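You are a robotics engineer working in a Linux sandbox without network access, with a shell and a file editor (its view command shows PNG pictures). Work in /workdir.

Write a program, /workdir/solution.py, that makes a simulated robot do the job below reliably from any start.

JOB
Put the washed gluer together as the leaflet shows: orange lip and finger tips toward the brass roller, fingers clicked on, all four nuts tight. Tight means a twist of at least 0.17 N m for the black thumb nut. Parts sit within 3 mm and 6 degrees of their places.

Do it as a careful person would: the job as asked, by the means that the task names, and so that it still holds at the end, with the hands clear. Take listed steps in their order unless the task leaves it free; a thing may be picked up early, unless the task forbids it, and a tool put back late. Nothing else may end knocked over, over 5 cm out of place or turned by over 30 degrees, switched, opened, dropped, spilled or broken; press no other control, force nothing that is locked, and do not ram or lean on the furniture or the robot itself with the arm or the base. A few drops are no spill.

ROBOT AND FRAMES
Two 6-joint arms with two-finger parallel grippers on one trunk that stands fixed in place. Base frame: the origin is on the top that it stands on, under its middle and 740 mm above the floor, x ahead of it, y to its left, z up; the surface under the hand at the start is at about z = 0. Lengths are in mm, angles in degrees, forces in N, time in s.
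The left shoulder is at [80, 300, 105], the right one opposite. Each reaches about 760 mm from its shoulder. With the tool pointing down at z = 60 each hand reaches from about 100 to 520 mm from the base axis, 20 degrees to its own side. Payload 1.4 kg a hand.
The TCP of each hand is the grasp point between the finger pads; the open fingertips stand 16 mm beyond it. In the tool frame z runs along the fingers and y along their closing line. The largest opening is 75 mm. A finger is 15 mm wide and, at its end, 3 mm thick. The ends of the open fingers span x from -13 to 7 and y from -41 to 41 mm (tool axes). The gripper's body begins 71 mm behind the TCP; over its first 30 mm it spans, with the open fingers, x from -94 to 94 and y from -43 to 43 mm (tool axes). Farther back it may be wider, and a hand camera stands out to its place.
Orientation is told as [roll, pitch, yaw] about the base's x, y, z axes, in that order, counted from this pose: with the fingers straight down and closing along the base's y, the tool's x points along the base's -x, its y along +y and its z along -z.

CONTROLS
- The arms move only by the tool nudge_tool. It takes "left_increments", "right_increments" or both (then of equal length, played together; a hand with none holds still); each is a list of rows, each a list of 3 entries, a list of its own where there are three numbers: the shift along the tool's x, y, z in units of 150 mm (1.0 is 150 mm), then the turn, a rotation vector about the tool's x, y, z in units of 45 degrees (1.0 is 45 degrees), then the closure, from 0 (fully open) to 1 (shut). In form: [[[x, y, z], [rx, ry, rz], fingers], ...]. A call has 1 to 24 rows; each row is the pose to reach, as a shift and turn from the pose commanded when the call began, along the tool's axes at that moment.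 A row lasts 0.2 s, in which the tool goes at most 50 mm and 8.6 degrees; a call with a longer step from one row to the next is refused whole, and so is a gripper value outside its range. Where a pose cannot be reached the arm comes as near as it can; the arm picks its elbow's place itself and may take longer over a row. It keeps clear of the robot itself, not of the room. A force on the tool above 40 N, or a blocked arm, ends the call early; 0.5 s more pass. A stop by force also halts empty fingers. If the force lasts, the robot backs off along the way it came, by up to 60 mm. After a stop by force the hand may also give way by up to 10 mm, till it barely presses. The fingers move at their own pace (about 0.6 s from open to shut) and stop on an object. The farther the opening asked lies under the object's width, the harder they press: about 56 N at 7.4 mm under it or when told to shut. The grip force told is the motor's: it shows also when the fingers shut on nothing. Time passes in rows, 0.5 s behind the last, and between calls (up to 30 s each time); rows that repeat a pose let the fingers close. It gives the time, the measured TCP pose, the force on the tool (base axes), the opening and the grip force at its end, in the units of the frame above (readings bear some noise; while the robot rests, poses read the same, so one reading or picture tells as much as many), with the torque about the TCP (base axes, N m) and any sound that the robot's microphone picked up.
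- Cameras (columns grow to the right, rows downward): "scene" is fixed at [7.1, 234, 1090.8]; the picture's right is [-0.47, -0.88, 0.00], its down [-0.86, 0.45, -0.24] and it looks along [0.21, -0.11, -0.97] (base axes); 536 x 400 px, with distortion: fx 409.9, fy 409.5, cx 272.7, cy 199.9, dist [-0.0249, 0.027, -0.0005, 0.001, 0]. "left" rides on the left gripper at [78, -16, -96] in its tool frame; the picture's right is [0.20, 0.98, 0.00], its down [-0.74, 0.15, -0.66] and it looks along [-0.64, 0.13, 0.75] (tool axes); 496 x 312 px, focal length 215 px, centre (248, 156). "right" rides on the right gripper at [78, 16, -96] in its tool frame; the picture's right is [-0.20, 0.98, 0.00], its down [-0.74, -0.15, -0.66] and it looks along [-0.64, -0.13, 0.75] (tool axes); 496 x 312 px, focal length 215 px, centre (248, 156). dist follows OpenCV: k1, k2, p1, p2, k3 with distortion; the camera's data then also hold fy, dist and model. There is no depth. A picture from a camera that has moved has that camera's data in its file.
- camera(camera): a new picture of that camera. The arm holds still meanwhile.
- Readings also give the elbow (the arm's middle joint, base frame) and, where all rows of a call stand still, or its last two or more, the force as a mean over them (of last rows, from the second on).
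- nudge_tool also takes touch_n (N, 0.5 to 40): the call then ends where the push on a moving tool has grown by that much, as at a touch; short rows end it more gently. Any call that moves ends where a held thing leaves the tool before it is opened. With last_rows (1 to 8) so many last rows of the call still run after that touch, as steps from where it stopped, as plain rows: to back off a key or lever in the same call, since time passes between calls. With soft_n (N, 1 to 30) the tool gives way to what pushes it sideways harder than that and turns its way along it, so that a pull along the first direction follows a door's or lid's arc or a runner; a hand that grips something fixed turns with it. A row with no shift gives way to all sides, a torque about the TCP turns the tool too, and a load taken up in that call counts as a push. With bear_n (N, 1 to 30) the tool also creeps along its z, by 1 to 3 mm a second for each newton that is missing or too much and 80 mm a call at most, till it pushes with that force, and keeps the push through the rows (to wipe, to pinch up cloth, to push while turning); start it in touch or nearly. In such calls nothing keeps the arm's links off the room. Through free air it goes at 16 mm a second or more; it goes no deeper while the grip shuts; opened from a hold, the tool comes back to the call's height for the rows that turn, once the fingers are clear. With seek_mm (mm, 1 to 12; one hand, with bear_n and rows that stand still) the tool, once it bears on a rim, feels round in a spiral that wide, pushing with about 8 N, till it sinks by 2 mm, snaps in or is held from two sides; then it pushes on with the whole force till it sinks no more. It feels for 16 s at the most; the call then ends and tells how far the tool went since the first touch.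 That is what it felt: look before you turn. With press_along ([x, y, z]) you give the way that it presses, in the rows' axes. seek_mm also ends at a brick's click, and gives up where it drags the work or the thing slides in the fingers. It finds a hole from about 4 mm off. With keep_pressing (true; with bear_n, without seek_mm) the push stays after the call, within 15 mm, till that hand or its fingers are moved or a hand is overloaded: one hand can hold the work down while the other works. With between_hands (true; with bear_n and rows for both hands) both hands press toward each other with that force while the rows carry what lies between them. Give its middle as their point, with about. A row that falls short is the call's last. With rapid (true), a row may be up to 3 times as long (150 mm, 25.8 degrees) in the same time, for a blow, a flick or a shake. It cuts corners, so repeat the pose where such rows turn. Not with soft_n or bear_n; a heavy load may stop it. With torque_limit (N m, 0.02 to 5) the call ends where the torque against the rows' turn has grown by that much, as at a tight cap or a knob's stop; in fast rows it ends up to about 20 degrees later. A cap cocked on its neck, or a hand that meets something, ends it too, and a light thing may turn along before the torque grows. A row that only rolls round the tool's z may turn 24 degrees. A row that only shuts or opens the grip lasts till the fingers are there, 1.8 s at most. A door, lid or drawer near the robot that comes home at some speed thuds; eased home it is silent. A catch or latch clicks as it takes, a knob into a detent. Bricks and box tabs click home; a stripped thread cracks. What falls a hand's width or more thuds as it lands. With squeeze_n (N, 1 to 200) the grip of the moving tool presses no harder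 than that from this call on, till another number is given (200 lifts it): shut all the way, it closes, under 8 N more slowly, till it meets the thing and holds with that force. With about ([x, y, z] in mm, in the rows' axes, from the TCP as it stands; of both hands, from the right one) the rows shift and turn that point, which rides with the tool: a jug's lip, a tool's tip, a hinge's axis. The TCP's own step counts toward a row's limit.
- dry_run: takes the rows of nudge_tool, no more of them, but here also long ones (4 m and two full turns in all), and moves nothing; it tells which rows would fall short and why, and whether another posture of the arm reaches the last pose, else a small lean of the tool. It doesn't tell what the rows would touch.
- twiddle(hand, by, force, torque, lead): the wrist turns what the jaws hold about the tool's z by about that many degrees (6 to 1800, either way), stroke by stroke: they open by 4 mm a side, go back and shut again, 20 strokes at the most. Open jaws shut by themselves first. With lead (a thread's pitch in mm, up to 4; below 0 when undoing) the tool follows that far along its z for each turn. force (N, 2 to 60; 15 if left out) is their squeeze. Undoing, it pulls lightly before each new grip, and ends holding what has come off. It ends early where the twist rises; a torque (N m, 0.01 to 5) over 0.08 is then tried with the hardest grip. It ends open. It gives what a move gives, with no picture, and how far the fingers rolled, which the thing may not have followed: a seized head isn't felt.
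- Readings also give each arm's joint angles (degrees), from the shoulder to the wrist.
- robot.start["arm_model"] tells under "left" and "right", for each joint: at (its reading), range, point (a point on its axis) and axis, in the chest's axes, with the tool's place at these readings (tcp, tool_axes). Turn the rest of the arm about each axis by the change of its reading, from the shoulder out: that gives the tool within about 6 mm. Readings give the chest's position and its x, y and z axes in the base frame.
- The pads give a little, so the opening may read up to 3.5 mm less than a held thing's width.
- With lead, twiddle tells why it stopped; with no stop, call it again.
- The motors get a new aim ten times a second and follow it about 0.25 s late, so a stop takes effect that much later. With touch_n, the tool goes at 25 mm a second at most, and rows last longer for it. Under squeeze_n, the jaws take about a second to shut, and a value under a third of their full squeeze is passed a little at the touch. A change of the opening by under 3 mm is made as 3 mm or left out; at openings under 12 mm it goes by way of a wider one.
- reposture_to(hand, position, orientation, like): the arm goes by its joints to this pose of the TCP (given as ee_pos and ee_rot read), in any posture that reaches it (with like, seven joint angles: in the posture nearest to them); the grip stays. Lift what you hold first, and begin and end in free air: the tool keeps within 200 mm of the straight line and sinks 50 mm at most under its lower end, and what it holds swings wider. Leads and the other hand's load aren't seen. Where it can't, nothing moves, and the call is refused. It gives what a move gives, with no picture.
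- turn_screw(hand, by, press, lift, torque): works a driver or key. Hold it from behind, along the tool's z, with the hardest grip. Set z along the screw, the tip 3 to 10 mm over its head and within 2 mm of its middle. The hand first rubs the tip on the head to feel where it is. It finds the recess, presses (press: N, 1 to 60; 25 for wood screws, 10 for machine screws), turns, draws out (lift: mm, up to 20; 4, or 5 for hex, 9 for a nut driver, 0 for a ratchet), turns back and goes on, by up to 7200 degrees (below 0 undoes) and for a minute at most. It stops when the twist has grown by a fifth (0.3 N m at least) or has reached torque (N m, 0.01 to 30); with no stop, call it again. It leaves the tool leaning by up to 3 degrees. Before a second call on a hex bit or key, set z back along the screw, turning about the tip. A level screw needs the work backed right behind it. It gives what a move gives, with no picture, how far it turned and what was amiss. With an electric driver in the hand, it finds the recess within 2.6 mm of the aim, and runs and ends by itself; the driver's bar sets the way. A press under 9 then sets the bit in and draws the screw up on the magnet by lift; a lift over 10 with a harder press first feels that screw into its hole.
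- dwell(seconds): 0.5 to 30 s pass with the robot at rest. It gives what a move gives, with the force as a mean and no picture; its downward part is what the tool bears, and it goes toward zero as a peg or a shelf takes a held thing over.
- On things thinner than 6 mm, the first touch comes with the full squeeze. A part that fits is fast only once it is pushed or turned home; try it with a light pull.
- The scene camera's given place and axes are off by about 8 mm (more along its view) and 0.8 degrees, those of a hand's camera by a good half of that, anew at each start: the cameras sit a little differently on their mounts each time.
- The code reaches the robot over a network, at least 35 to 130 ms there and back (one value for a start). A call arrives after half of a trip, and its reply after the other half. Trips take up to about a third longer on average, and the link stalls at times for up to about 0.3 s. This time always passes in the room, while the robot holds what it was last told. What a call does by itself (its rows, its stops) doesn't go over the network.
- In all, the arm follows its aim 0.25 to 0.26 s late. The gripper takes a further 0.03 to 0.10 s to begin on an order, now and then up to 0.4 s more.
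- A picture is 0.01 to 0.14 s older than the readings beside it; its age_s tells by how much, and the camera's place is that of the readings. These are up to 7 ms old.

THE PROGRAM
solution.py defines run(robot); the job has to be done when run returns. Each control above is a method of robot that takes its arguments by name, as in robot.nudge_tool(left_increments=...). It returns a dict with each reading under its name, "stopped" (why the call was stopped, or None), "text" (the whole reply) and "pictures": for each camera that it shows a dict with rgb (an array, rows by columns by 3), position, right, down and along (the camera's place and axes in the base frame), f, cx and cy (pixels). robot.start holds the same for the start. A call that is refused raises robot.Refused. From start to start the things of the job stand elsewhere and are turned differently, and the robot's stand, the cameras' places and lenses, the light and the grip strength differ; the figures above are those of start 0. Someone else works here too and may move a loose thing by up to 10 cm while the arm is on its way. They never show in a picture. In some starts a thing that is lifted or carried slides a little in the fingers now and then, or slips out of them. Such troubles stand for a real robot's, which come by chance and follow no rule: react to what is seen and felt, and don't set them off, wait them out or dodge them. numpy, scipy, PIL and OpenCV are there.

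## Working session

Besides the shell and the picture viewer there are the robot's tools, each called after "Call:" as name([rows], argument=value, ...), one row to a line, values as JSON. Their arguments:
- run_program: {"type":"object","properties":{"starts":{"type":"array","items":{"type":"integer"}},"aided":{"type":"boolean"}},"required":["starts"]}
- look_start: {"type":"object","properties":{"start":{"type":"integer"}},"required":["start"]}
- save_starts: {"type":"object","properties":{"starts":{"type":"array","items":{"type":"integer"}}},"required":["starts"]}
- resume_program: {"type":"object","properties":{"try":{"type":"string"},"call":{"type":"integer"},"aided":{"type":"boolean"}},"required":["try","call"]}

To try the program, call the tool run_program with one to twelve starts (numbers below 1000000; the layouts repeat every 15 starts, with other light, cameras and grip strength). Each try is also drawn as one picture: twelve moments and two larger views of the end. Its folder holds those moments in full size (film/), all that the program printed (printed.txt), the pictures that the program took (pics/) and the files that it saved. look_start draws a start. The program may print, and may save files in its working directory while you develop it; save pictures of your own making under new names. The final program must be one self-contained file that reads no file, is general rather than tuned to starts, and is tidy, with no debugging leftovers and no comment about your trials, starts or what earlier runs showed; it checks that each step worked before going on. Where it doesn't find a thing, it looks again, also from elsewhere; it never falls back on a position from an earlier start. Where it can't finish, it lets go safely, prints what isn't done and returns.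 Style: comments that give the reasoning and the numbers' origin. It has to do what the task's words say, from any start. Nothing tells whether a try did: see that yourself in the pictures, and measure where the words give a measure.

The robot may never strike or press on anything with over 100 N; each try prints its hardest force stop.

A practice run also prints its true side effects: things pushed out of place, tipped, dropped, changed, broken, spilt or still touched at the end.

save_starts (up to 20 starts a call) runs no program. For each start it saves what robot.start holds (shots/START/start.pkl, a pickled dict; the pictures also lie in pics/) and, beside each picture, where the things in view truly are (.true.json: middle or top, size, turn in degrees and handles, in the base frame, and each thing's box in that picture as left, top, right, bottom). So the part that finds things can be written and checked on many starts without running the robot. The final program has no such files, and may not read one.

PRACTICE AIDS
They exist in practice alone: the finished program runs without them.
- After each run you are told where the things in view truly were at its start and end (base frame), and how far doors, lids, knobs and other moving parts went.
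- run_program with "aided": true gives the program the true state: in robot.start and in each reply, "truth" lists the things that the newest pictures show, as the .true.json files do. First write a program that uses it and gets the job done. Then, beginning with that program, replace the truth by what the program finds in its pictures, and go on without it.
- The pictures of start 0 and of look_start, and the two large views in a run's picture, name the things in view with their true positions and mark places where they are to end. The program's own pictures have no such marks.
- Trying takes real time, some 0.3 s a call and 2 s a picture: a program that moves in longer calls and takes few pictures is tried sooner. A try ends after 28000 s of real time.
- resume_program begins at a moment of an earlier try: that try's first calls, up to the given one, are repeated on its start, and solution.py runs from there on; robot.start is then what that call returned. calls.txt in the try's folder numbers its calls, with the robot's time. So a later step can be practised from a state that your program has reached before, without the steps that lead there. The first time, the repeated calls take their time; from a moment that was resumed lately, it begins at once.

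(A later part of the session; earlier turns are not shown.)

```bash
cd /workdir && cat src/p4_parts.py src/p5_bench.py
```

```text
# ---------------------------------------------------------------------------------------------
# The parts, and how they are found
# ---------------------------------------------------------------------------------------------

# Ranges of (redder, bluer, brighter) against the table, wide enough for highlights and shade.
BARE = (-0.07, -0.08, -1.2), (0.07, 0.08, 0.6)
STEEL = (0.08, 0.03, -0.6), (0.3, 0.24, 3)
BLACK = (0.07, 0.0, -4), (0.3, 0.3, -0.25)
NYLON = (0.08, -0.09, -0.6), (0.28, 0.11, 3)
BRASS = (0.08, -3, -2), (0.55, -0.22, 3)
BRONZE = (0.2, -3, -2), (0.7, -0.25, 3)
RED = (0.55, -0.25, -3), (3, 0.3, 3)
ORANGE = (0.5, -0.8, -3), (0.9, -0.25, 3)
PAPER = (0.08, -3, -4), (3, 3, 3)


def painted(colour, limits):
    return cv2.inRange(colour.astype(np.float32), *limits) / np.float32(255)


class Kind:
    """A kind of part.

    seats: its places (x, y, z) in the frame's axes
    entry: the height over its seat at which it enters its guides
    hold: where the fingertips may take it (a list of x, y, z), whether they close along "x" or "y", and its width there
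    weight: roughly, as the arm's sag showed it
    period: the turn about the vertical after which it looks and fits the same (0 if it is round)
    rests: the heights at which its origin may lie before it is picked up
    coloured: picks the solids that have the colour, if not all have it
    ledge: for what spans the cheeks, the height over its seat at which its shoulders would catch on them
    aside: how far along x it has to keep off its seat while it comes down past the caps
    proud: how high over its seat it stays when it has only been dropped in
    """

    def __init__(self, name, shape, colour, seats, entry, hold, weight=0.0, period=180, rests=(0,),
                 coloured=slice(None), ledge=None, aside=0.0, proud=0.0):
        self.name, self.shape, self.colour, self.entry, self.weight = name, shape, colour, entry, weight
        self.seats, self.count = [shift(*seat) for seat in seats], len(seats)
        self.tips, self.across, self.width = hold
        self.period, self.rests, self.ledge, self.aside, self.proud = period, rests, ledge, aside, proud
        self.floor = -shape.corners[:, 2].min()  # its origin's height on the bare table
        self.patch = Shape(3.0)
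        for corners in shape.corners_by_solid[coloured]:
            self.patch.solid(corners)
        self.patch.done()

    def turns(self):
        return [turn(yaw=yaw) for yaw in range(0, 360, self.period or 45)]


def on_cheeks(z):
    return [(0, a * CHEEK_Y, z) for a in SIGNS]


PAN = Kind("glue pan", pan_shape(), STEEL, [(0, 0, BASE_TOP)], 4,
           ([(a * 37, y, 15) for a in SIGNS for y in (-12, 0, 12)], "x", 2), 1.6)
BRASS_ROLLER = Kind("brass roller", roller_shape(20, 7), BRASS, [(0, 0, SILL + 20)], 15, ([(0, 0, -12)], "x", 40), 5.0,
                    rests=(25,), coloured=slice(1), ledge=11.2)
BLACK_ROLLER = Kind("black roller", roller_shape(14, 6), BLACK, [(0, 0, SILL + 54.4)], 13, ([(0, 0, -10)], "x", 28),
                    2.0, rests=(25,), coloured=slice(1), ledge=7.0)
WIPER = Kind("wiper bar", bar_shape(True), ORANGE, [(-NOTCH_X, 0, NOTCH_FLOOR - 3)], 22,
             ([(0, y, 9) for y in (0, -25, 25)], "x", 15.8), 1.2, period=360, coloured=slice(3, 4), ledge=16.9)
PEG_BAR = Kind("peg bar", bar_shape(False), STEEL, [(NOTCH_X, 0, NOTCH_FLOOR - 3)], 17,
               ([(0, y, 3) for y in (0, -20, 20, -35, 35, -55, 55)], "x", 15.8), 1.5, ledge=16.9)
PLATE = Kind("feed plate", plate_shape(), STEEL, [(PILLAR_X, 0, PILLAR_TOP)], 10, ([(0, 0, -1)], "x", 56),
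             1.5, rests=(0, 10), aside=-5.0)  # it may lie on a strip
CAP = Kind("red cap", cap_shape(), RED, on_cheeks(POST_TOP), 22.5, ([(x, 0, 1.5) for x in (0, -25, 25)], "y", 17.8))
BRONZE_BEARING = Kind("bronze bearing", bearing_shape(15, 30), BRONZE, on_cheeks(SILL), 64, ([(0, 0, 12)], "y", 19), 1.0)
NYLON_BEARING = Kind("nylon bearing", bearing_shape(19.4, 32), NYLON, on_cheeks(SILL + 30), 34, ([(0, 0, 12)], "y", 19))
FINGER = Kind("brass finger", finger_shape(), BRASS, [(NOTCH_X, a * PEG_PITCH, NOTCH_FLOOR + 13) for a in (-1, 0, 1)],
              6.5, ([(0, 0, 3)], "y", 13.8), period=360)
NUT = Kind("thumb nut", nut_shape(), BLACK, [(b * STUD_X, a * CHEEK_Y, POST_TOP + 10) for a in SIGNS for b in SIGNS],
           12.5, ([(0, 0, 2)], "y", 24.4), period=0, proud=6.0)
# The large ones first: the small ones are not looked for on top of them.
KINDS = PAN, BRASS_ROLLER, BLACK_ROLLER, WIPER, PLATE, PEG_BAR, CAP, BRONZE_BEARING, NYLON_BEARING, FINGER, NUT


class Part:
    def __init__(self, kind, pose):
        self.kind, self.shape = kind, kind.shape
        self.pose = pose  # None while it is held
        self.first_pose = self.taken_from = pose
        self.in_hand = self.grasped = None  # its pose in the tool's axes while it is held, and before any wobble
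        self.refused = set()  # grips that have led to trouble
        self.seat = None  # its seat in the frame's axes, while it stands in that seat's guides
        self.fitted = False  # whether it is to stay there
        self.tight = False


class Overhead:
    """The table from straight above, put together from pictures; rows go along x, columns along y."""
    CELL, CORNER, SIZE = 2.0, np.array([40.0, -540.0]), (570, 310)

    def __init__(self, views, height):
        to_table = np.array([[0, self.CELL, self.CORNER[0]], [self.CELL, 0, self.CORNER[1]], [0, 0, height], [0, 0, 1]])
        total, weights = 0, np.full(self.SIZE[::-1], 1e-12)
        for view in views:
            lens = np.array([[view.focal, 0, view.centre[0]], [0, view.focal, view.centre[1]], [0, 0, 1]])
            warp = lens @ inv(view.camera)[:3] @ to_table
            pixels = np.mgrid[:view.size[0], :view.size[1]].T.reshape(-1, 2)
            rays = view.on_plane(pixels, height) - view.camera[:3, 3]
            # The steepest view of a spot rules, since it shows the least of the things' sides.
            weight = (np.maximum(-rays[:, 2], 0) / norm(rays, axis=1)).reshape(view.size[::-1]) ** 12
            weight = (weight * ~view.hand_mask() * (weight > 1e-5)).astype(np.float32)
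            flat = cv2.warpPerspective(np.dstack([view.colour, weight]).astype(np.float32), warp, self.SIZE,
                                       flags=cv2.INTER_LINEAR | cv2.WARP_INVERSE_MAP)
            total, weights = total + flat[..., :3] * flat[..., 3:], weights + flat[..., 3]
        self.colour, self.seen = total / weights[..., None], weights > 1e-6
        self.bare = painted(self.colour, BARE) * self.seen

    def footprint(self, bodies, grow=0.0, corner=CORNER, size=SIZE):
        mask = np.zeros(size[::-1], np.uint8)
        for shape, pose in bodies:
            for corners in shape.corners_by_solid:
                cells = (moved(pose, corners)[:, :2] - corner)[:, ::-1] / self.CELL
                cv2.fillConvexPoly(mask, cv2.convexHull((16 * cells).round().astype(np.int32)), 1, shift=4)
        return cv2.dilate(mask, cv2.getStructuringElement(cv2.MORPH_ELLIPSE, (2 * round(grow / self.CELL) + 1,) * 2))

    def cover(self, values, mask):
        """The mean of the values under a mask, for every place of its middle."""
        return cv2.filter2D(values.astype(np.float32), -1, np.float32(mask / mask.sum()), borderType=cv2.BORDER_CONSTANT)

    def stencil(self, shape, yaw, grow=0.0):
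        half = int((norm(shape.corners[:, :2], axis=1).max() + 30) / self.CELL)
        return self.footprint([(shape, turn(yaw=yaw))], grow, -half * self.CELL, (2 * half + 1,) * 2)

    def peaks(self, scores, yaws, apart, count):
        """The best poses of a stack of score maps, one for each yaw, that lie `apart` from each other."""
        best, poses = np.max(scores, axis=0), []
        for _ in range(count):
            row, column = np.unravel_index(best.argmax(), best.shape)
            if best[row, column] <= 0:
                break
            yaw = yaws[np.argmax([score[row, column] for score in scores])]
            poses.append(shift(*self.CORNER + self.CELL * np.array([row, column])) @ turn(yaw=yaw))
            cv2.circle(best, (int(column), int(row)), int(apart / self.CELL), 0, -1)
        return poses

    def candidates(self, kind, taken):
        """Poses at which the kind's outline is filled with its colour and has none of it round it."""
        paint = painted(self.colour, kind.colour) * self.seen * (1 - self.footprint(taken))
        yaws, scores = range(0, kind.period or 1, 6 if kind.shape.radius > 60 else 15), []
        for yaw in yaws:
            ring = self.stencil(kind.shape, yaw, 14) - self.stencil(kind.shape, yaw, 4)
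            inside = self.cover(paint, self.stencil(kind.patch, yaw))
            scores.append((inside - 0.25) * (1.2 + self.cover(self.bare - paint, ring)))
        return self.peaks(scores, yaws, 20, kind.count + 3)

    def leaflet(self, frame):
        """The pose of the leaflet's board: a straight edge of its width with bare table before it."""
        margin, yaws, scores = Shape(8.0), np.arange(-24, 25, 1.5), []
        margin.box((0, 12), (-212, 212), (0, 1))
        margin.done()
        paper = painted(self.colour, PAPER) * self.seen
        for yaw in yaws:
            inside = self.stencil(margin, yaw)
            before = self.footprint([(margin, turn(yaw=yaw) @ shift(x=-14))], 0, -(len(inside) // 2) * self.CELL, inside.shape)
            scores.append(self.cover(paper, inside) - self.cover(paper, before) - 0.5)
        behind = self.CORNER[0] + self.CELL * np.arange(self.SIZE[1]) > frame[0, 3] + 60
        return self.peaks(np.array(scores) * behind[:, None], yaws, 20, 1)


def clear_views(views, shape, pose, others):
    """The views that show most of a shape, the clearest first."""
    merits = []
    for view in views:
        points = moved(inv(view.camera) @ pose, shape.skin[::1 + len(shape.skin) // 40])
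        share = view.unblocked(points, others).mean()
        merits.append((share > 0.4) * share ** 2 / norm(points.mean(0)))
    return [views[k] for k in np.argsort(merits)[::-1] if merits[k] > 0]


def likeness(view, kind, fit, others=()):
    """How well a fit explains the picture, from 0 to 1: by its edges and by its colour."""
    mask = view.silhouette([(kind.patch, fit.pose)]) & ~view.hand_mask() & ~view.silhouette(others)
    paint = painted(view.colour, kind.colour)[mask]
    return fit.share * (min(1.0, 0.3 + paint.mean()) if len(paint) else 1.0)


def lying(view, kind, guesses, reach, spread, others=()):
    """The best fit of a part that lies flat, within `reach` mm and `spread` degrees of one of the guesses."""
    step = min(10.0, np.degrees(3 / kind.shape.radius))
    yaws = np.arange(-(spread // step), spread // step + 1) * step if kind.period else [0]
    poses = view.sweep(kind.shape, [guess @ turn(yaw=yaw) for guess in guesses for yaw in yaws], grid(reach, 1.5), count=4)
    fits = [view.fit(kind.shape, pose, sigmas((4, 4, 0.5), (0.2, 0.2, 6)), others=others, reaches=(3, 2, 2, 1.5, 1.5))
            for pose in poses]
    for fit in fits:
        fit.likeness = likeness(view, kind, fit)
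    return max(fits, key=lambda fit: fit.likeness)


def search(kind, views, taken, screens, rests):
    """The parts of a kind that the views show outside the `taken` bodies: (likeness, pose), the best first."""
    found, overhead = [], Overhead(views, kind.rests[0] + kind.shape.centre[2])
    for guess in overhead.candidates(kind, taken):
        clear = clear_views(views, kind.shape, raised(guess, kind.rests[0]), screens)[:3]
        small = kind.shape.radius < 35  # too small for the top view to tell its turn
        for rest in rests:
            for first in clear[:2]:
                fit = lying(first, kind, [raised(guess, rest)], 12, kind.period / 2 if small else 8, screens)
                # A look-alike may fit from one side, but not from all.
                fits = [fit] + [lying(view, kind, [fit.pose], 3, 0, screens) for view in clear if view is not first]
                found.append((np.mean([each.likeness for each in fits]), fit.pose))
    kept, covered = [], overhead.footprint(taken)
    for score, pose in sorted(found, key=lambda item: -item[0]):
        own = overhead.footprint([(kind.shape, pose)])
        if (own & covered).sum() < 0.2 * own.sum():
            # The kit's parts lie on the table; look-alikes of other kits stand in their trays.
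            ring = (overhead.footprint([(kind.shape, pose)], 24) > own) & overhead.seen
            kept.append((score * min(1.0, 0.7 + overhead.bare[ring].mean()), pose))
            covered |= own
    return sorted(kept, key=lambda item: -item[0])
# ---------------------------------------------------------------------------------------------
# The bench: what stands where, and how the arms get about
# ---------------------------------------------------------------------------------------------

FOOT, TRUNK, LEAFLET, CRADLE = post_shape(62, 170), post_shape(45, 420), leaflet_shape(), cradle_shape()
CRUISE = 135.0  # clears the studs, the tallest thing of the kit, while the arms are not yet calibrated


class Bench:
    def __init__(self, robot):
        self.robot = robot
        self.arms = [Arm(robot, "left"), Arm(robot, "right")]
        self.frame = None  # the gluer frame's pose
        self.sightings = {}  # for each view, the frame in the tool's axes and a weight matrix
        self.fixtures = [(FOOT, shift(*arm.foot)) for arm in self.arms] + [(TRUNK, np.eye(4))]
        # Until the leaflet is found, the hands keep out of all the room behind the frame.
        self.leaflet = [(LEAFLET, shift(440, y)) for y in (-130, 230)]
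        self.parts = []
        self.last_seen = {}  # for each kind, where a part of it went missing
        self.bare = None  # a top view of the table, for finding a spot to put something down

    def screens(self):
        return self.leaflet + ([] if self.frame is None else [(FRAME, self.frame)])

    def obstacles(self, without=()):
        return self.fixtures + self.screens() + [(part.shape, part.pose) for part in self.parts
                                                 if part.pose is not None and part not in without]

    def assembly(self, but=None):
        return [(part.shape, part.pose) for part in self.parts if part.seat is not None and part.kind is not but]

    # Getting about

    def bodies(self, arm, tool, opening=None):
        held = [] if arm.held is None else [(arm.held.shape, tool @ arm.held.in_hand)]
        return hand_bodies(tool, arm.opening if opening is None else opening) + held

    def way_is_free(self, arm, a, b, margin):
        """Whether the way by the joints keeps off what is known, and above the loose parts, which may be moved."""
        obstacles = self.obstacles()
        count = int(max(gap(arm.pose_at(a), arm.pose_at(b))[0] / 15, abs(a - b).max() / 5)) + 1
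        for k in range(count + 1):
            bodies = self.bodies(arm, arm.pose_at(a + (b - a) * k / count))
            if lowest(bodies) < 42 or clearance(bodies, obstacles, 12.0) < margin:
                return False
        return True

    def robot_allows(self, arm, path):
        """Asks the robot whether a list of joint angles keeps clear of its own body."""
        path = path[::-(1 + len(path) // 24)][::-1]
        text = self.robot.dry_run(**arm.rows([arm.forward(arm.aim_for(q))[0] for q in path]))["text"]
        note('dry', text[:200]) if "fall short" in text else None  # dbg
        return "fall short" not in text

    def column(self, arm, q):
        """Joint angles from q upward in steps of 15 mm, as far as the arm gets without touching anything."""
        column, obstacles = [q], self.obstacles()
        margin = min(2, clearance(self.bodies(arm, arm.pose_at(q)), obstacles) - 0.5)
        for height in range(15, 215, 15):
            higher = arm.lifted(q, height)
            if higher is None or clearance(self.bodies(arm, arm.pose_at(higher)), obstacles) < margin:
                break
            column.append(higher)
        return column

    def travel(self, arm, q):
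        """Takes the arm to these joint angles: up, across at the lowest level that is free, and down."""
        columns = [self.column(arm, end) for end in (arm.goal, q)]
        heights = [np.array([arm.pose_at(each)[2, 3] for each in column]) for column in columns]
        levels = {tuple(min(len(z) - 1, int((z < level).sum())) for z in heights) for level in range(0, 420, 15)}
        # Beside a tall thing there may be no way with 12 mm to spare; then the highest way is the safest.
        ways = [(level, 12) for level in sorted(levels)] + [(level, 0.4) for level in sorted(levels)[:-5:-1]]
        for (i, j), margin in ways:
            up, down = columns[0][:i + 1], columns[1][j::-1]
            if self.way_is_free(arm, up[-1], down[0], margin):
                across = arm.eased(up[-1], down[0])
                if self.robot_allows(arm, up + across + down):
                    if not arm.aim_known:
                        arm.follow(up)
                        arm.renew_aim()
                        up = up[-1:]
                    return arm.follow(up[1:] + across + down[1:])
        raise Trouble("there is no free way")

    def viewpoint(self, arm, point, distance, yaws=(0, 45, -45, 90, -90), leans=(0, 10, 20, 30, 40), floor=60):
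        """Joint angles that show a point in the half of the picture that the fingers leave free."""
        in_tool = moved(arm.mount, np.array([0, -0.27, 0.96]) * distance)
        obstacles = self.obstacles()
        for yaw in yaws:
            for lean in leans:
                tool = shift(*point) @ tool_pose((0, 0, 0), arm.bearing_of(point) + yaw, lean) @ shift(*-in_tool)
                q, bodies = arm.joints_for(tool, spare=4), self.bodies(arm, tool)
                if q is not None and lowest(bodies) > floor and clearance(bodies, obstacles, 15.0) >= 15:
                    return q
        return None

    def look_from(self, arm, q):
        """A picture taken at these joint angles, or None if the arm cannot get there."""
        if q is None:
            return None
        try:
            self.travel(arm, q)
        except Trouble:
            return None
        return arm.picture()

    def look_at(self, arm, point, distance, **limits):
        return self.look_from(arm, self.viewpoint(arm, point, distance, **limits))

    def park(self, arm):
        q = arm.joints_for(tool_pose(arm.foot + [250, arm.sign * 60, 185], arm.sign * 14, 15))
        if abs(q - arm.goal).max() > 5:
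            self.travel(arm, q)

    def make_room(self, arm):
        for other in self.arms:
            if other is not arm:
                self.park(other)

    # Calibration

    def adjust(self):
        """Refines the arms' errors and the frame's pose so that they explain all sightings of the frame."""
        # Joints are off by degrees, links and feet by millimetres; the frame lies flat on the table.
        spread = np.r_[np.radians([2.0] * 6), sigmas((1.5, 0.7, 1.5), 0.3), sigmas((2, 2, 4), (0.5, 0.7, 0.5))]
        prior = np.r_[spread, spread, 1e3, 1e3, 1e3] ** -2.0
        for _ in range(3):
            H, g = np.diag(prior), -prior * np.r_[self.arms[0].errors, self.arms[1].errors, 0, 0, 0]
            for view, (seen, weight) in self.sightings.items():
                arm = view.arm
                back, J = inv(arm.pose_at(view.q)), np.zeros((6, 39))
                first = 18 * self.arms.index(arm)
                J[:, first:first + 18] = np.c_[arm.forward(view.q + arm.offsets)[1], np.eye(6),
                                               adjoint(back @ shift(*arm.foot))]
                J[:, 36:] = -adjoint(back @ self.frame)[:, [0, 1, 5]]
                error = untwist(back @ self.frame @ inv(seen))
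                weight = weight / (1 + error @ weight @ error / 100)
                H, g = H + J.T @ weight @ J, g + J.T @ weight @ error
            step = np.linalg.solve(H, g)
            for k, arm in enumerate(self.arms):
                arm.set_errors(arm.errors + step[18 * k:18 * k + 18])
            self.frame = self.frame @ twist([step[36], step[37], 0, 0, 0, step[38]])

    def sight_frame(self, view, guesses, tilts=(0,), reach=20):
        """Looks for the frame round the guesses, allowing for a camera that is off by the tilts."""
        view.arm.mount_camera(view)
        self.sightings.pop(view, None)
        best = Fit(None)
        for guess in guesses:
            poses = [about(view.tool[:3, 3], turn(a, b)) @ guess @ turn(yaw=yaw)
                     for a in tilts for b in tilts for yaw in tilts]
            for pose in view.slide(FRAME, poses, reach, count=4):
                fit = view.fit(FRAME, pose, sigmas(15, 5), view.tool, reaches=(8, 8, 6, 6, 5, 4, 3, 2, 1.5, 1.5))
                if fit.count > 200 and fit.share > best.share:
                    best = fit
            if best.share > 0.8:
                break
        note('frame', view.arm.side, best.share, best.count, '' if self.frame is None or best.pose is None else untwist(inv(self.frame) @ best.pose) * U)  # dbg
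        if best.share < 0.7:  # a wrong place gives about 0.6, the right one 0.85
            return False
        if self.frame is None:
            self.frame = shift(*best.pose[:2, 3]) @ turn(yaw=yaw_of(best.pose))
        noise = inv(best.information + np.diag(sigmas(20, 10) ** -2.0)) + np.diag(sigmas(0.3, 0.08) ** 2)
        self.sightings[view] = inv(view.tool) @ best.pose, inv(noise)
        return True

    def move_frame(self, pose):
        """Takes note that the frame, which stands loose, has been shifted with all that is in it."""
        pose = shift(*pose[:2, 3]) @ turn(yaw=yaw_of(pose))
        for part in self.parts:
            if part.seat is not None:
                part.pose = pose @ inv(self.frame) @ part.pose
        self.frame = pose

    def calibrate(self, arm):
        """Looks at the frame from many postures, which shows the errors of the arm's readings."""
        unsure = (-5, 0, 5), 36
        for point in ((330, 0, 0), (330, 150, 0), (330, -150, 0)):
            view = self.look_at(arm, point if self.frame is None else self.frame[:3, 3], 330, floor=CRUISE)
            if view is not None:
                arm.calibrate_camera()
                arm.mount_camera(view)
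                known = [] if self.frame is None else [self.frame]
                if self.sight_frame(view, known + frame_guesses(view), *unsure):
                    break
        else:
            raise Trouble("the frame was not found")
        views = [view]
        for x, y, distance, yaw, lean in ((0, 40, 300, 45, 10), (-30, 60, 270, 85, 0), (0, 0, 260, 20, 35),
                                          (30, -20, 260, -10, 10), (0, 0, 300, -45, 15), (-40, 50, 280, -85, 0),
                                          (-20, -40, 270, -60, 30), (0, 70, 260, 0, 0)):
            self.adjust()
            view = self.look_at(arm, moved(self.frame, (x, arm.sign * y, 20)), distance, yaws=(yaw, 0.6 * yaw),
                                leans=range(lean, 45, 8), floor=CRUISE - 10)
            if view is not None:
                views.append(view)
                self.sight_frame(view, [self.frame]) or self.sight_frame(view, [self.frame], *unsure)
        self.adjust()
        return views

    def survey(self, arm):
        """Pictures of the table in a fan round the arm's foot; each shows a strip 170 mm wide and 500 mm long."""
        views = []
        for bearing in (50, 30, 10, -10, -30, -48, -65):
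            yaw = arm.sign * bearing
            for radius in (270, 245, 220):  # an offset of the wrist's joint may shorten the reach
                place = arm.foot + moved(turn(yaw=yaw), (radius, 0, 160))
                q = arm.joints_for(tool_pose(place, yaw - arm.sign * 90, -10), spare=2)
                view = self.look_from(arm, q)
                if view is not None:
                    views.append(view)
                    break
        return views

    def begin(self):
        """Calibrates the arms, and finds the leaflet and the parts in the pictures taken on the way."""
        for arm in self.arms:
            arm.follow(arm.eased(arm.goal, arm.lifted(arm.goal, 70)))
            arm.renew_aim()
        views = []
        for arm in self.arms:
            views += self.calibrate(arm) + self.survey(arm)
            self.park(arm)
        for _ in range(2):  # now that the errors are roughly known, a wrong first fit can be put right
            for view in views:
                self.sight_frame(view, [self.frame], reach=8)
            self.adjust()
        for view in views:
            view.arm.mount_camera(view)
        note('errors', *[arm.errors * np.r_[[57.3] * 6, U, U] for arm in self.arms], untwist(self.frame) * U)  # dbg
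        self.bare = Overhead(views, 0)
        self.leaflet = [(LEAFLET, pose) for pose in self.bare.leaflet(self.frame)] or self.leaflet
        for kind in KINDS:
            self.take_stock(kind, views)
        self.fixtures += [(CRADLE, part.pose) for part in self.parts if part.kind in (BRASS_ROLLER, BLACK_ROLLER)]

    # Finding the parts

    def missing(self, kind):
        return kind.count - sum(part.kind is kind for part in self.parts)

    def lose(self, part, pose):
        self.parts.remove(part)
        self.last_seen[part.kind] = pose[:3, 3]

    def take_stock(self, kind, views):
        """Adds those parts of a kind that the views show and that are not yet known."""
        taken = [body for body in self.obstacles() if body[0] is not CRADLE]
        rests = {*kind.rests, kind.floor} if kind in self.last_seen else kind.rests  # a roller may have left its cradle
        found = search(kind, views, taken, self.screens(), rests)
        note('stock', kind.name, *[f'{s:.2f}@{p[0, 3]:.0f},{p[1, 3]:.0f},{p[2, 3]:.0f},{yaw_of(p):.0f}' for s, p in found[:self.missing(kind) + 1]])  # dbg
        self.parts += [Part(kind, pose) for score, pose in found[:self.missing(kind)] if score > 0.55]

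    def look_round(self, kind, point):
        """Looks for missing parts of a kind near a point, and failing that on the whole table."""
        views = []
        for arm in sorted(self.arms, key=lambda arm: norm(point[:2] - arm.foot[:2])):
            self.make_room(arm)
            for dx, dy in ((0, 0), (-70, 0), (70, 0), (0, -80), (0, 80)):
                view = self.look_at(arm, np.array([point[0] + dx, point[1] + dy, 0]), 270, leans=(-10, 0, 10, 20, 30))
                views += [view] if view else []
            if len(views) > 2:
                break
        if views:
            self.take_stock(kind, views)
        if self.missing(kind):
            views = []
            for arm in self.arms:
                self.make_room(arm)
                views += self.survey(arm)
            self.take_stock(kind, views)


def frame_guesses(view):
    """Poses round the largest blue patch on the table, the likeliest first."""
    redder, bluer, _ = view.colour.transpose(2, 0, 1)
    mask = cv2.morphologyEx(((bluer > 0.22) & (redder < 0.05)).astype(np.uint8), cv2.MORPH_OPEN, np.ones((5, 5)))
    points = view.on_plane(np.argwhere(mask)[:, ::-1], BASE_TOP)
    points = points[norm(points, axis=1) < 560]
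    if len(points) < 2000:
        return []
    x, y, _ = np.percentile(points, (5, 95), axis=0).mean(0)
    offsets = [(dx, dy, yaw) for dx in range(-60, 61, 20) for dy in range(-60, 61, 20) for yaw in range(-30, 31, 10)]
    offsets.sort(key=lambda o: np.hypot(o[0], o[1]) + 3 * abs(o[2]))
    return [shift(x + dx, y + dy) @ turn(yaw=yaw) for dx, dy, yaw in offsets[:60]]
```

```bash
cd /workdir && cat src/p6_plans.py src/p7_handling.py
```

```text
# ---------------------------------------------------------------------------------------------
# Choosing grips
# ---------------------------------------------------------------------------------------------

PICK_GAP, RELEASE_GAP, STROKE_GAP = 12.0, 6.0, 9.0  # by how much the fingers stand wider than the part
HOVER = 45.0  # the fingertips then clear the tallest loose part
NUT_HOVER = 22.0  # and then a nut that stands at the top of its thread


def access(part):
    """From how high a part is approached, and with how much wider fingers: there is less room in the frame."""
    return (HOVER, PICK_GAP) if part.seat is None else (part.kind.entry + 14, RELEASE_GAP)


class Grip:
    """A way of holding a part: the arm, and the tool's pose in the part's axes."""

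    def __init__(self, arm, kind, tips, yaw, lean):
        self.arm, self.kind, self.tips, self.lean, self.key = arm, kind, tips, lean, (arm.side, tips, yaw, lean)
        # A fingertip is 10.8 mm wide, with its middle at (1.6, 0, 16) in the tool's axes.
        corner = 5.4 * abs(np.sin(np.radians(lean)))
        self.tool = shift(*tips) @ tool_pose((0, 0, corner), yaw + 90 * (kind.across == "x"), lean) @ shift(-1.6, 0, -16)

    def cost(self, pose, rise, gap_width, obstacles):
        """How awkward it is to hold the part at this pose and to lift it by `rise`; infinite if it cannot be done."""
        tool = pose @ self.tool
        low = self.arm.joints_for(tool, spare=2.5)
        high = None if low is None else self.arm.joints_for(raised(tool, rise), low, spare=2.5)
        if high is None:
            return np.inf
        opening = min(OPEN, self.kind.width + gap_width)
        room = min(clearance(hand_bodies(raised(tool, height), opening), obstacles, 6.0)
                   for height in np.linspace(0, rise, 4))
        if room < 0.5:
            return np.inf
        spare = min(self.arm.spare(low), self.arm.spare(high))
        far = norm(tool[:2, 3] - self.arm.foot[:2])  # a stretched arm is softer, a folded one meets its own foot
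        off_centre = (2 * norm(self.tips[:2]) / self.kind.shape.radius) ** 2
        return (self.lean / 25) ** 2 + 4 / spare + 1 / room + (far / 450) ** 4 + (150 / far) ** 4 + off_centre


class Plan:
    """One move of a part: the grip, and where the part is put down (`seated` if that is in the gluer)."""

    def __init__(self, cost, part, grip, target, seated):
        self.cost, self.part, self.grip, self.target, self.seated = cost, part, grip, target, seated


class Planner:
    def __init__(self, bench):
        self.bench = bench

    def grips(self, kind):
        yaws = range(0, 360, 180 if kind.period else 45)
        return [Grip(arm, kind, tips, yaw, lean) for arm in self.bench.arms for tips in kind.tips
                for yaw in yaws for lean in range(-42, 43, 7)]

    def next_move(self, kind, seat):
        """The best way to get one of the loose parts of a kind to its seat, or else toward it."""
        bench, grips = self.bench, self.grips(kind)
        seats = [bench.frame @ seat @ each for each in kind.turns()]
        loose = [part for part in bench.parts if part.kind is kind and not part.fitted]
        astray = [part for part in loose if part.seat is not None]  # what stands in the frame has to be dealt with first
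        obstacles = bench.obstacles(astray)
        endings = {}
        for grip in grips:
            cost, k = min((grip.cost(pose, kind.entry + 14, RELEASE_GAP, obstacles), k) for k, pose in enumerate(seats))
            if cost < np.inf:
                endings[grip] = cost, seats[k]
        starts = [(grip.cost(part.pose, *access(part), bench.obstacles([part])), part, grip)
                  for part in astray or loose for grip in grips if grip.key not in part.refused]
        starts = sorted((start for start in starts if start[0] < np.inf), key=lambda start: start[0])
        plans = [Plan(cost + endings[grip][0], part, grip, endings[grip][1], True)
                 for cost, part, grip in starts if grip in endings]
        # From a hand that leans far, the camera sees the seat too flatly: a stop on the way is better.
        upright = [plan for plan in plans if abs(plan.grip.lean) <= 21]
        if upright:
            return min(upright, key=lambda plan: plan.cost)
        final_grips = sorted(endings, key=lambda grip: endings[grip][0])
        plans += self.relays(starts, [grip for grip in final_grips if abs(grip.lean) <= 21 or not plans][:3])
        if not plans:
            raise Trouble("there is no way to take it there")
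        return min(plans, key=lambda plan: (plan.seated, plan.cost))

    def relays(self, starts, final_grips):
        """Moves to spots on the table from which one of the final grips can take the part on."""
        plans = []
        for cost, part, grip in starts[:6] if final_grips else ():
            obstacles = self.bench.obstacles([part])
            for pose in self.free_poses(part, (grip.arm, final_grips[0].arm)):
                total = cost + grip.cost(pose, HOVER, RELEASE_GAP, obstacles)
                if total < np.inf:
                    total += min(each.cost(pose, HOVER, PICK_GAP, obstacles) for each in final_grips)
                if total < np.inf:
                    plans.append(Plan(total, part, grip, pose, False))
                if len(plans) > 11:
                    return plans
        return plans

    def free_poses(self, part, arms):
        """Poses of the part on bare table, the handiest for these arms first."""
        bench, top = self.bench, self.bench.bare
        gone = top.footprint([(each.shape, each.first_pose) for each in bench.parts], 12)
        free = (cv2.medianBlur(top.bare.astype(np.uint8), 5) | gone) > top.footprint(bench.obstacles([part]))
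        poses = []
        for yaw in range(0, 360, 20):
            under, round_it = (top.cover(free, top.stencil(part.shape, yaw, grow)) for grow in (10, 30))
            for row, column in np.argwhere(under[::10, ::10] > 0.999) * 10:
                point = top.CORNER + top.CELL * np.array([row, column])
                far = [norm(point - arm.foot[:2]) for arm in arms]
                if point[0] > 130 and min(far) > 180:
                    pose = shift(*point, part.kind.floor) @ turn(yaw=yaw)
                    poses.append((max(far) - 300 * round_it[row, column], pose))
        return [pose for _, pose in sorted(poses, key=lambda item: item[0])[:250]]

    def resting_places(self, arm):
        """Where this arm can put down what it holds: best where it came from."""
        part, obstacles = arm.held, self.bench.obstacles()
        for pose in ([] if part.taken_from is None else [part.taken_from]) + self.free_poses(part, [arm]):
            tool = pose @ inv(part.in_hand)
            if (all(arm.joints_for(raised(tool, height)) is not None for height in (-3, HOVER))
                    and clearance(hand_bodies(tool, part.kind.width + RELEASE_GAP), obstacles) > 0):
                yield pose

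    def strokes(self, nut):
        """The grip that turns a nut on its stud the farthest at a time, and its yaws, clockwise in steps of 10 degrees."""
        obstacles, centre, ways = self.bench.obstacles([nut]), (self.bench.frame @ nut.seat)[:3, 3], []
        for arm in self.bench.arms:
            for lean in range(-21, 22, 7):
                grip, yaws = Grip(arm, NUT, (0, 0, 3.5), 0, lean), []
                for yaw in arm.bearing_of(centre) + np.arange(170, -171, -10):
                    tool = shift(*centre) @ turn(yaw=yaw) @ grip.tool
                    free = (all(arm.joints_for(raised(tool, height), spare=3) is not None for height in (0, NUT_HOVER))
                            and clearance(hand_bodies(tool, NUT.width + STROKE_GAP), obstacles) > 2)
                    yaws = yaws[-17:] + [yaw] if free else []
                    ways.append((len(yaws) - abs(lean) / 7, grip, yaws))
        _, grip, yaws = max(ways, key=lambda way: way[0])
        if len(yaws) < 4:
            raise Trouble("it is out of reach")
        return grip, yaws
# ---------------------------------------------------------------------------------------------
# Picking up and putting in
# ---------------------------------------------------------------------------------------------

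# Offsets (mm) to try when a part does not go in; the fits leave about 0.5 mm each way.
SEARCH = [(0, 0), (0, 0), (0, 0.8), (0, -0.8), (0.8, 0), (-0.8, 0), (0, 1.6), (0, -1.6), (0.9, 0.9), (-0.9, -0.9),
          (0.9, -0.9), (-0.9, 0.9), (1.6, 0), (-1.6, 0)]
PADS = (1.6, 0, 9)  # the middle of the fingertips' hold, in the tool's axes


class Handler:
    def __init__(self, bench):
        self.bench = bench

    # Measuring

    def see_frame(self, view, extra=()):
        """The frame's pose in the axes of this picture, in which the arm's remaining errors cancel."""
        bench = self.bench

        def fit_from(start, sigma, anchor):
            others = [(shape, start @ inv(bench.frame) @ pose) for shape, pose in bench.assembly()] + list(extra)
            return view.fit(FRAME, start, sigma, anchor, others, (4, 3, 2, 1.5, 1.5))

        fit = fit_from(bench.frame, sigmas(1.5, 0.3), view.tool)
        note('  frame', fit.share, fit.count, untwist(inv(view.tool) @ fit.pose @ inv(bench.frame) @ view.tool) * U)  # dbg
        if fit.share > 0.65 or fit.count < 80:
            return fit.pose
        starts = view.sweep(FRAME, [bench.frame @ turn(yaw=yaw) for yaw in range(-20, 21, 2)], grid(100, 2.5), count=6)
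        wide = max((fit_from(start, sigmas((5, 5, 1.5), (0.3, 0.3, 2)), start) for start in starts),
                   key=lambda each: each.share * (each.count > 80))
        note('  WIDE frame', wide.share, wide.count, untwist(inv(bench.frame) @ wide.pose) * U)  # dbg
        if wide.share > max(0.7, fit.share + 0.15):
            if gap(wide.pose, bench.frame)[0] > 4:
                bench.move_frame(wide.pose)
            return wide.pose
        if fit.share < 0.45:
            raise Trouble("the frame is not where it was")
        return fit.pose

    def see_lying(self, view, part, reach):
        """Refines the pose of a loose part."""
        others = self.bench.obstacles([part])
        rest = min((*part.kind.rests, part.kind.floor), key=lambda z: abs(z - part.pose[2, 3]))
        fit = lying(view, part.kind, [shift(*part.pose[:2, 3], rest) @ turn(yaw=yaw_of(part.pose))], reach, reach, others)
        note('  lying', fit.share, fit.likeness, fit.count, untwist(inv(part.pose) @ fit.pose) * U)  # dbg
        if fit.likeness < 0.5:
            self.bench.lose(part, part.pose)
            raise Trouble("it is not where it was")
        part.pose = fit.pose

    def see_held(self, view, part):
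        """Finds a held part's place in the hand. Flat pads leave it free to slide in x and z and to swing about y."""
        expected = view.tool @ part.grasped
        sight = view.tool @ shift(*PADS) @ turn(pitch=-35)  # its z is the camera's line of sight
        # Blur changes a small part's size by 1 to 3 %, so its distance is trusted to the grasp, not to the picture.
        fit = view.fit(part.shape, view.tool @ part.in_hand, sigmas((1, 0.3, 0.2), (0.5, 1, 0.5)), sight, expected=expected)
        for swing, slide in ((15, 9), (50, 24)):
            angles = grid(swing, min(4, np.degrees(2 / part.shape.radius)), [[1]])[:, 0]
            swung = [view.tool @ about(PADS, turn(pitch=angle)) @ inv(view.tool) @ expected for angle in angles]
            starts = view.sweep(part.shape, swung, grid(slide, 1.0, view.tool[:3, [0, 2]].T), count=5)
            slid = max((view.fit(part.shape, start, sigmas((3, 0.3, 1.5), (0.7, 4, 0.7)), sight, expected=expected)
                        for start in starts), key=lambda each: each.share)
            note('  held', 'SLID' if slid.share > max(0.6, fit.share + 0.1) else '', '%.0f/%.0f' % (100 * fit.share, 100 * slid.share), untwist(inv(sight) @ (slid if slid.share > max(0.6, fit.share + 0.1) else fit).pose @ inv(expected) @ sight) * U)  # dbg
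            if slid.share > max(0.6, fit.share + 0.1):
                fit, part.grasped = slid, inv(view.tool) @ slid.pose
            if fit.share > 0.6:  # the right place gives 0.7 or more
                break
        part.in_hand = inv(view.tool) @ fit.pose
        return fit.share > 0.5

    def see_seat(self, view, part, seat):
        """The pose of a part's seat in the axes of this picture."""
        held = [(part.shape, view.tool @ part.in_hand if part.pose is None else part.pose)]
        frame = self.see_frame(view, held)
        if part.kind is FINGER:  # the peg bar has 0.8 mm of play, which the pegs share
            bar = frame @ PEG_BAR.seats[0]
            others = held + [(FRAME, frame)] + self.bench.assembly(but=PEG_BAR)
            fit = view.fit(PEG_BAR.shape, bar, sigmas((0.5, 0.8, 0.4), (0.2, 0.5, 0.2)), others=others)
            note('  pegs', fit.share, fit.count, untwist(inv(bar) @ fit.pose) * U)  # dbg
            frame = fit.pose @ inv(PEG_BAR.seats[0])
        return frame @ seat

    def see_fitted(self, view, part):
        """A part's seat in the axes of this picture, and how high over it the part stands (None if it is not there)."""
        target = self.see_seat(view, part, part.seat)
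        others = [(FRAME, target @ inv(part.seat))] + self.bench.assembly(but=part.kind)
        fits = [view.fit(part.shape, raised(target, z), sigmas((0.5, 0.5, 2), 0.7), others=others) for z in range(0, 25, 3)]
        fit = max(fits, key=lambda each: each.share - 0.005 * abs(each.pose[2, 3] - target[2, 3]))
        note('  fitted', fit.share, fit.count, fit.pose[2, 3] - target[2, 3])  # dbg
        return target, fit.pose[2, 3] - target[2, 3] if fit.share > 0.55 else None

    def see_loose(self, view, part, reach):
        """Refines the pose of a part that is to be picked up, be it from the table or from the frame."""
        if part.seat is None:
            return self.see_lying(view, part, reach)
        target, height = self.see_fitted(view, part)
        if height is None:
            self.bench.lose(part, part.pose)
            raise Trouble("it is not in the frame")
        part.pose = raised(target, height)

    def is_down(self, arm, part, limit):
        """Whether a part stands at most `limit` over its seat; in doubt, it is looked at from elsewhere too."""
        for yaw in (None, 0, 60, -60):
            view = arm.picture() if yaw is None else self.bench.look_at(arm, part.pose[:3, 3], 190, yaws=(yaw,))
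            height = None if view is None else self.see_fitted(view, part)[1]
            if height is not None:
                part.pose = raised(self.bench.frame @ part.seat, max(0, height))
                if height < limit:
                    return True
        return False

    # Picking up

    def pick(self, part, grip):
        bench, arm, kind = self.bench, grip.arm, part.kind
        hover, gap_width = access(part)
        bench.make_room(arm)
        bench.travel(arm, arm.needs(raised(part.pose @ grip.tool, hover)))
        arm.set_grip(kind.width + gap_width)
        self.see_loose(arm.picture(), part, 7)
        arm.go(raised(part.pose @ grip.tool, 6))
        self.see_loose(arm.picture(), part, 3)
        arm.straight(part.pose @ grip.tool, step=3)
        note('  at grasp', arm.lag)  # dbg
        arm.set_grip(0)
        note('  closed', arm.opening, arm.lag, DEV['reply'][arm.side + '_finger_force'])  # dbg
        if not kind.width - 4 < arm.opening < kind.width + 3:
            raise Trouble("the fingers did not get hold of it")
        # The pads centre the part and square it up.
        slack = untwist(inv(arm.pose) @ part.pose @ grip.tool)
        part.in_hand = part.grasped = twist(slack * [1, 0, 1, 0, 1, 0]) @ inv(grip.tool)
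        if part.seat is None:
            part.taken_from = part.pose
        arm.held, part.pose, part.seat = part, None, None
        arm.weight, arm.load_point = kind.weight, moved(part.in_hand, part.shape.centre)
        arm.go(raised(arm.pose_at(arm.goal), hover), tolerance=1.2)
        note('  lifted', arm.weight, arm.opening)  # dbg
        self.look_at_held(arm)

    def look_at_held(self, arm):
        view = arm.picture()
        if not self.see_held(view, arm.held):
            raise Trouble("it does not sit in the fingers as it should")
        return view

    # Putting down

    def let_go(self, arm, pose, rise):
        part = arm.held
        arm.relax(0.0)
        arm.set_grip(part.kind.width + RELEASE_GAP)
        arm.held, part.pose, arm.load_point = None, pose, np.zeros(3)
        note('  released', arm.lag)  # dbg
        arm.rise(rise)

    def put_down(self, arm, pose):
        part = arm.held
        self.bench.travel(arm, arm.needs(raised(pose, HOVER) @ inv(part.in_hand)))
        self.see_held(arm.picture(), part)
        arm.go(raised(pose, 8) @ inv(part.in_hand))
        arm.straight(raised(pose, -3) @ inv(part.in_hand), step=3)
        note('  down', arm.lag)  # dbg
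        self.let_go(arm, shift(*(arm.pose @ part.in_hand)[:2, 3], pose[2, 3]) @ turn(yaw=yaw_of(pose)), HOVER)

    # Putting in

    def line_up(self, arm, seat, offset):
        """Brings the held part to an offset from its seat, and gives the seat's pose as this arm sees it."""
        part, target = arm.held, self.bench.frame @ seat
        for _ in range(3):
            arm.go(offset @ target @ inv(part.in_hand), tolerance=1.2)
            view = self.look_at_held(arm)
            target = self.see_seat(view, part, seat)
            distance, angle = gap(offset @ target, view.tool @ part.in_hand)
            note('  line up', untwist(inv(offset @ target) @ view.tool @ part.in_hand) * U)  # dbg
            if distance < 3 and angle < 1.5:
                break
        return target

    def height_over(self, arm, target):
        return (inv(target) @ arm.pose @ arm.held.in_hand)[2, 3]

    def one_end_first(self, arm, target):
        """Gets a bar or roller between the cheeks, which leave it less than 1 mm to either side and have no lead-in.

        Tipped by 3.5 degrees, one end goes in while the other is 10 mm higher. Slid against the low end's cheek,
        the part has all its play at the other end.
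        """
        part, kind = arm.held, arm.held.kind
        ways = []
        for end in SIGNS:
            steps = [(-3, kind.entry + 10, 3.5), (-3, kind.ledge - 0.5, 3.5), (3.5, kind.ledge - 0.5, 3.5),
                     (2.5, kind.ledge - 6, 0), (0, kind.ledge - 6, 0)]
            way = [target @ shift(0, end * y, z) @ turn(roll=-end * tip) @ inv(part.in_hand) for y, z, tip in steps]
            joints = [arm.joints_for(tool, arm.goal) for tool in way]
            if all(q is not None for q in joints):
                ways.append((min(arm.spare(q) for q in joints), end, way))
        if not ways:
            raise Trouble("it is out of reach")
        _, end, way = max(ways)
        arm.go(way[0], tolerance=0.8)
        log = []  # dbg
        for tool in way[1:]:
            arm.straight(tool, step=2.5)
            log.append('%.1f,%.1f,%.1f,%.1f' % tuple((untwist(inv(target) @ arm.pose @ arm.held.in_hand) * U)[:4]))  # dbg
        note('  end first', end, *log)  # dbg

    def sink(self, arm, target):
        """Lowers the held part onto its seat with a few newtons, shaking it where it is held up."""
        stalls, height = 0, self.height_over(arm, target)
        log = []  # dbg
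        while stalls < 3 and height > 1.0:
            # The arm yields 2 mm to a newton, so 9 mm of lead press with 4.5 N at most.
            goal = max(height - 9, -3)
            arm.straight(raised(target, goal) @ inv(arm.held.in_hand), step=3, push=1.5 * stalls, shake=stalls > 0)
            before, height = height, self.height_over(arm, target)
            stalls = 0 if height < before - 5 else stalls + 1
            log.append('%.1f,%.1f,%.1f' % tuple(untwist(inv(target) @ arm.pose @ arm.held.in_hand)[:3]))  # dbg
        note('  sink', *log)  # dbg
        return height

    def feel_along(self, arm, target, height):
        """Slides a part that stands on its peg to and fro along the line of sight, where its place is least sure."""
        along = arm.pose[:3, 0] * [1, 1, 0]
        log = []  # dbg
        for reach in (4, -5, 6, 0):
            arm.straight(shift(*along / norm(along) * reach) @ raised(target, height) @ inv(arm.held.in_hand), step=1, push=1.5)
            log.append('%.1f,%.1f,%.1f' % tuple(untwist(inv(target) @ arm.pose @ arm.held.in_hand)[:3]))  # dbg
            if self.height_over(arm, target) < height - 2:
                break
        note('  feel', *log)  # dbg
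        return self.sink(arm, target)

    def click_on(self, arm):
        """Presses a finger onto its peg, harder and harder till it snaps. Gives whether it did."""
        arm.snapped, force = False, 4.0
        while force < 30 and not arm.snapped:
            force += 3
            arm.follow([arm.goal] * 2, push=force)
        note('  push', force, arm.snapped)  # dbg
        for force in np.arange(force, 0, -4):
            arm.follow([arm.goal], push=force)
        return arm.snapped

    def approach(self, arm, seat):
        """Carries the held part to just above its guides."""
        bench, part = self.bench, arm.held
        offset = shift(*bench.frame[:3, 0] * part.kind.aside) @ shift(z=part.kind.entry + 14)

        def goal():
            return arm.needs(offset @ bench.frame @ seat @ inv(part.in_hand))

        # Before it goes down among the posts, a look shows whether it has slid or the frame has been shifted.
        column = bench.column(arm, goal())
        above = next((q for q in column if lowest(bench.bodies(arm, arm.pose_at(q))) > STUD_TOP + 10), column[-1])
        if above is not column[0]:
            bench.travel(arm, above)
            view = self.look_at_held(arm)
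            self.see_frame(view, [(part.shape, view.tool @ part.in_hand)])
        bench.travel(arm, goal())
        self.line_up(arm, seat, offset)

    def insert(self, arm, seat):
        """Lowers the held part into its guides till it is felt to be down, or heard to click."""
        part, kind = arm.held, arm.held.kind
        self.approach(arm, seat)
        for dx, dy in SEARCH:
            target = shift(dx, dy) @ self.line_up(arm, seat, shift(z=kind.entry + (10 if kind.ledge else 5)))
            if kind.ledge:
                self.one_end_first(arm, target)
            else:
                arm.go(raised(target, kind.entry + 4) @ inv(part.in_hand), tolerance=0.5)
            height = self.sink(arm, target)
            if kind is FINGER:
                if height > 3.5:
                    height = self.feel_along(arm, target, height)
                if height < 4 and self.click_on(arm):
                    return
            elif height < kind.proud + 2:  # what is caught on a rim stands at least 3.6 mm higher
                return
        raise Trouble("it does not go in")

    def put_in(self, arm, seat):
        part, kind = arm.held, arm.held.kind
        self.insert(arm, seat)
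        part.seat = seat
        self.let_go(arm, raised(self.bench.frame @ seat, kind.proud), kind.entry + 14)
        if not self.is_down(arm, part, kind.proud + 3):
            raise Trouble("it does not sit in its place")
        part.fitted = True

    def empty_hand(self, arm, places):
        """After trouble: finds out whether the hand still holds its part, and if so puts it down at one of the places."""
        part = arm.held
        if part:
            arm.relax(part.kind.weight)
            if "left the tool" in arm.stop or abs(arm.opening - part.kind.width) > 4:
                self.bench.lose(part, arm.pose @ part.in_hand)
                arm.held, arm.load_point = None, np.zeros(3)
        arm.stop = ""
        if arm.held:
            place = next(places, None)
            if place is None:
                raise Trouble("there is no place to put it down")
            self.put_down(arm, place)
        elif arm.grip == 0:
            arm.relax(0.0)
            arm.set_grip(arm.opening + RELEASE_GAP)
```

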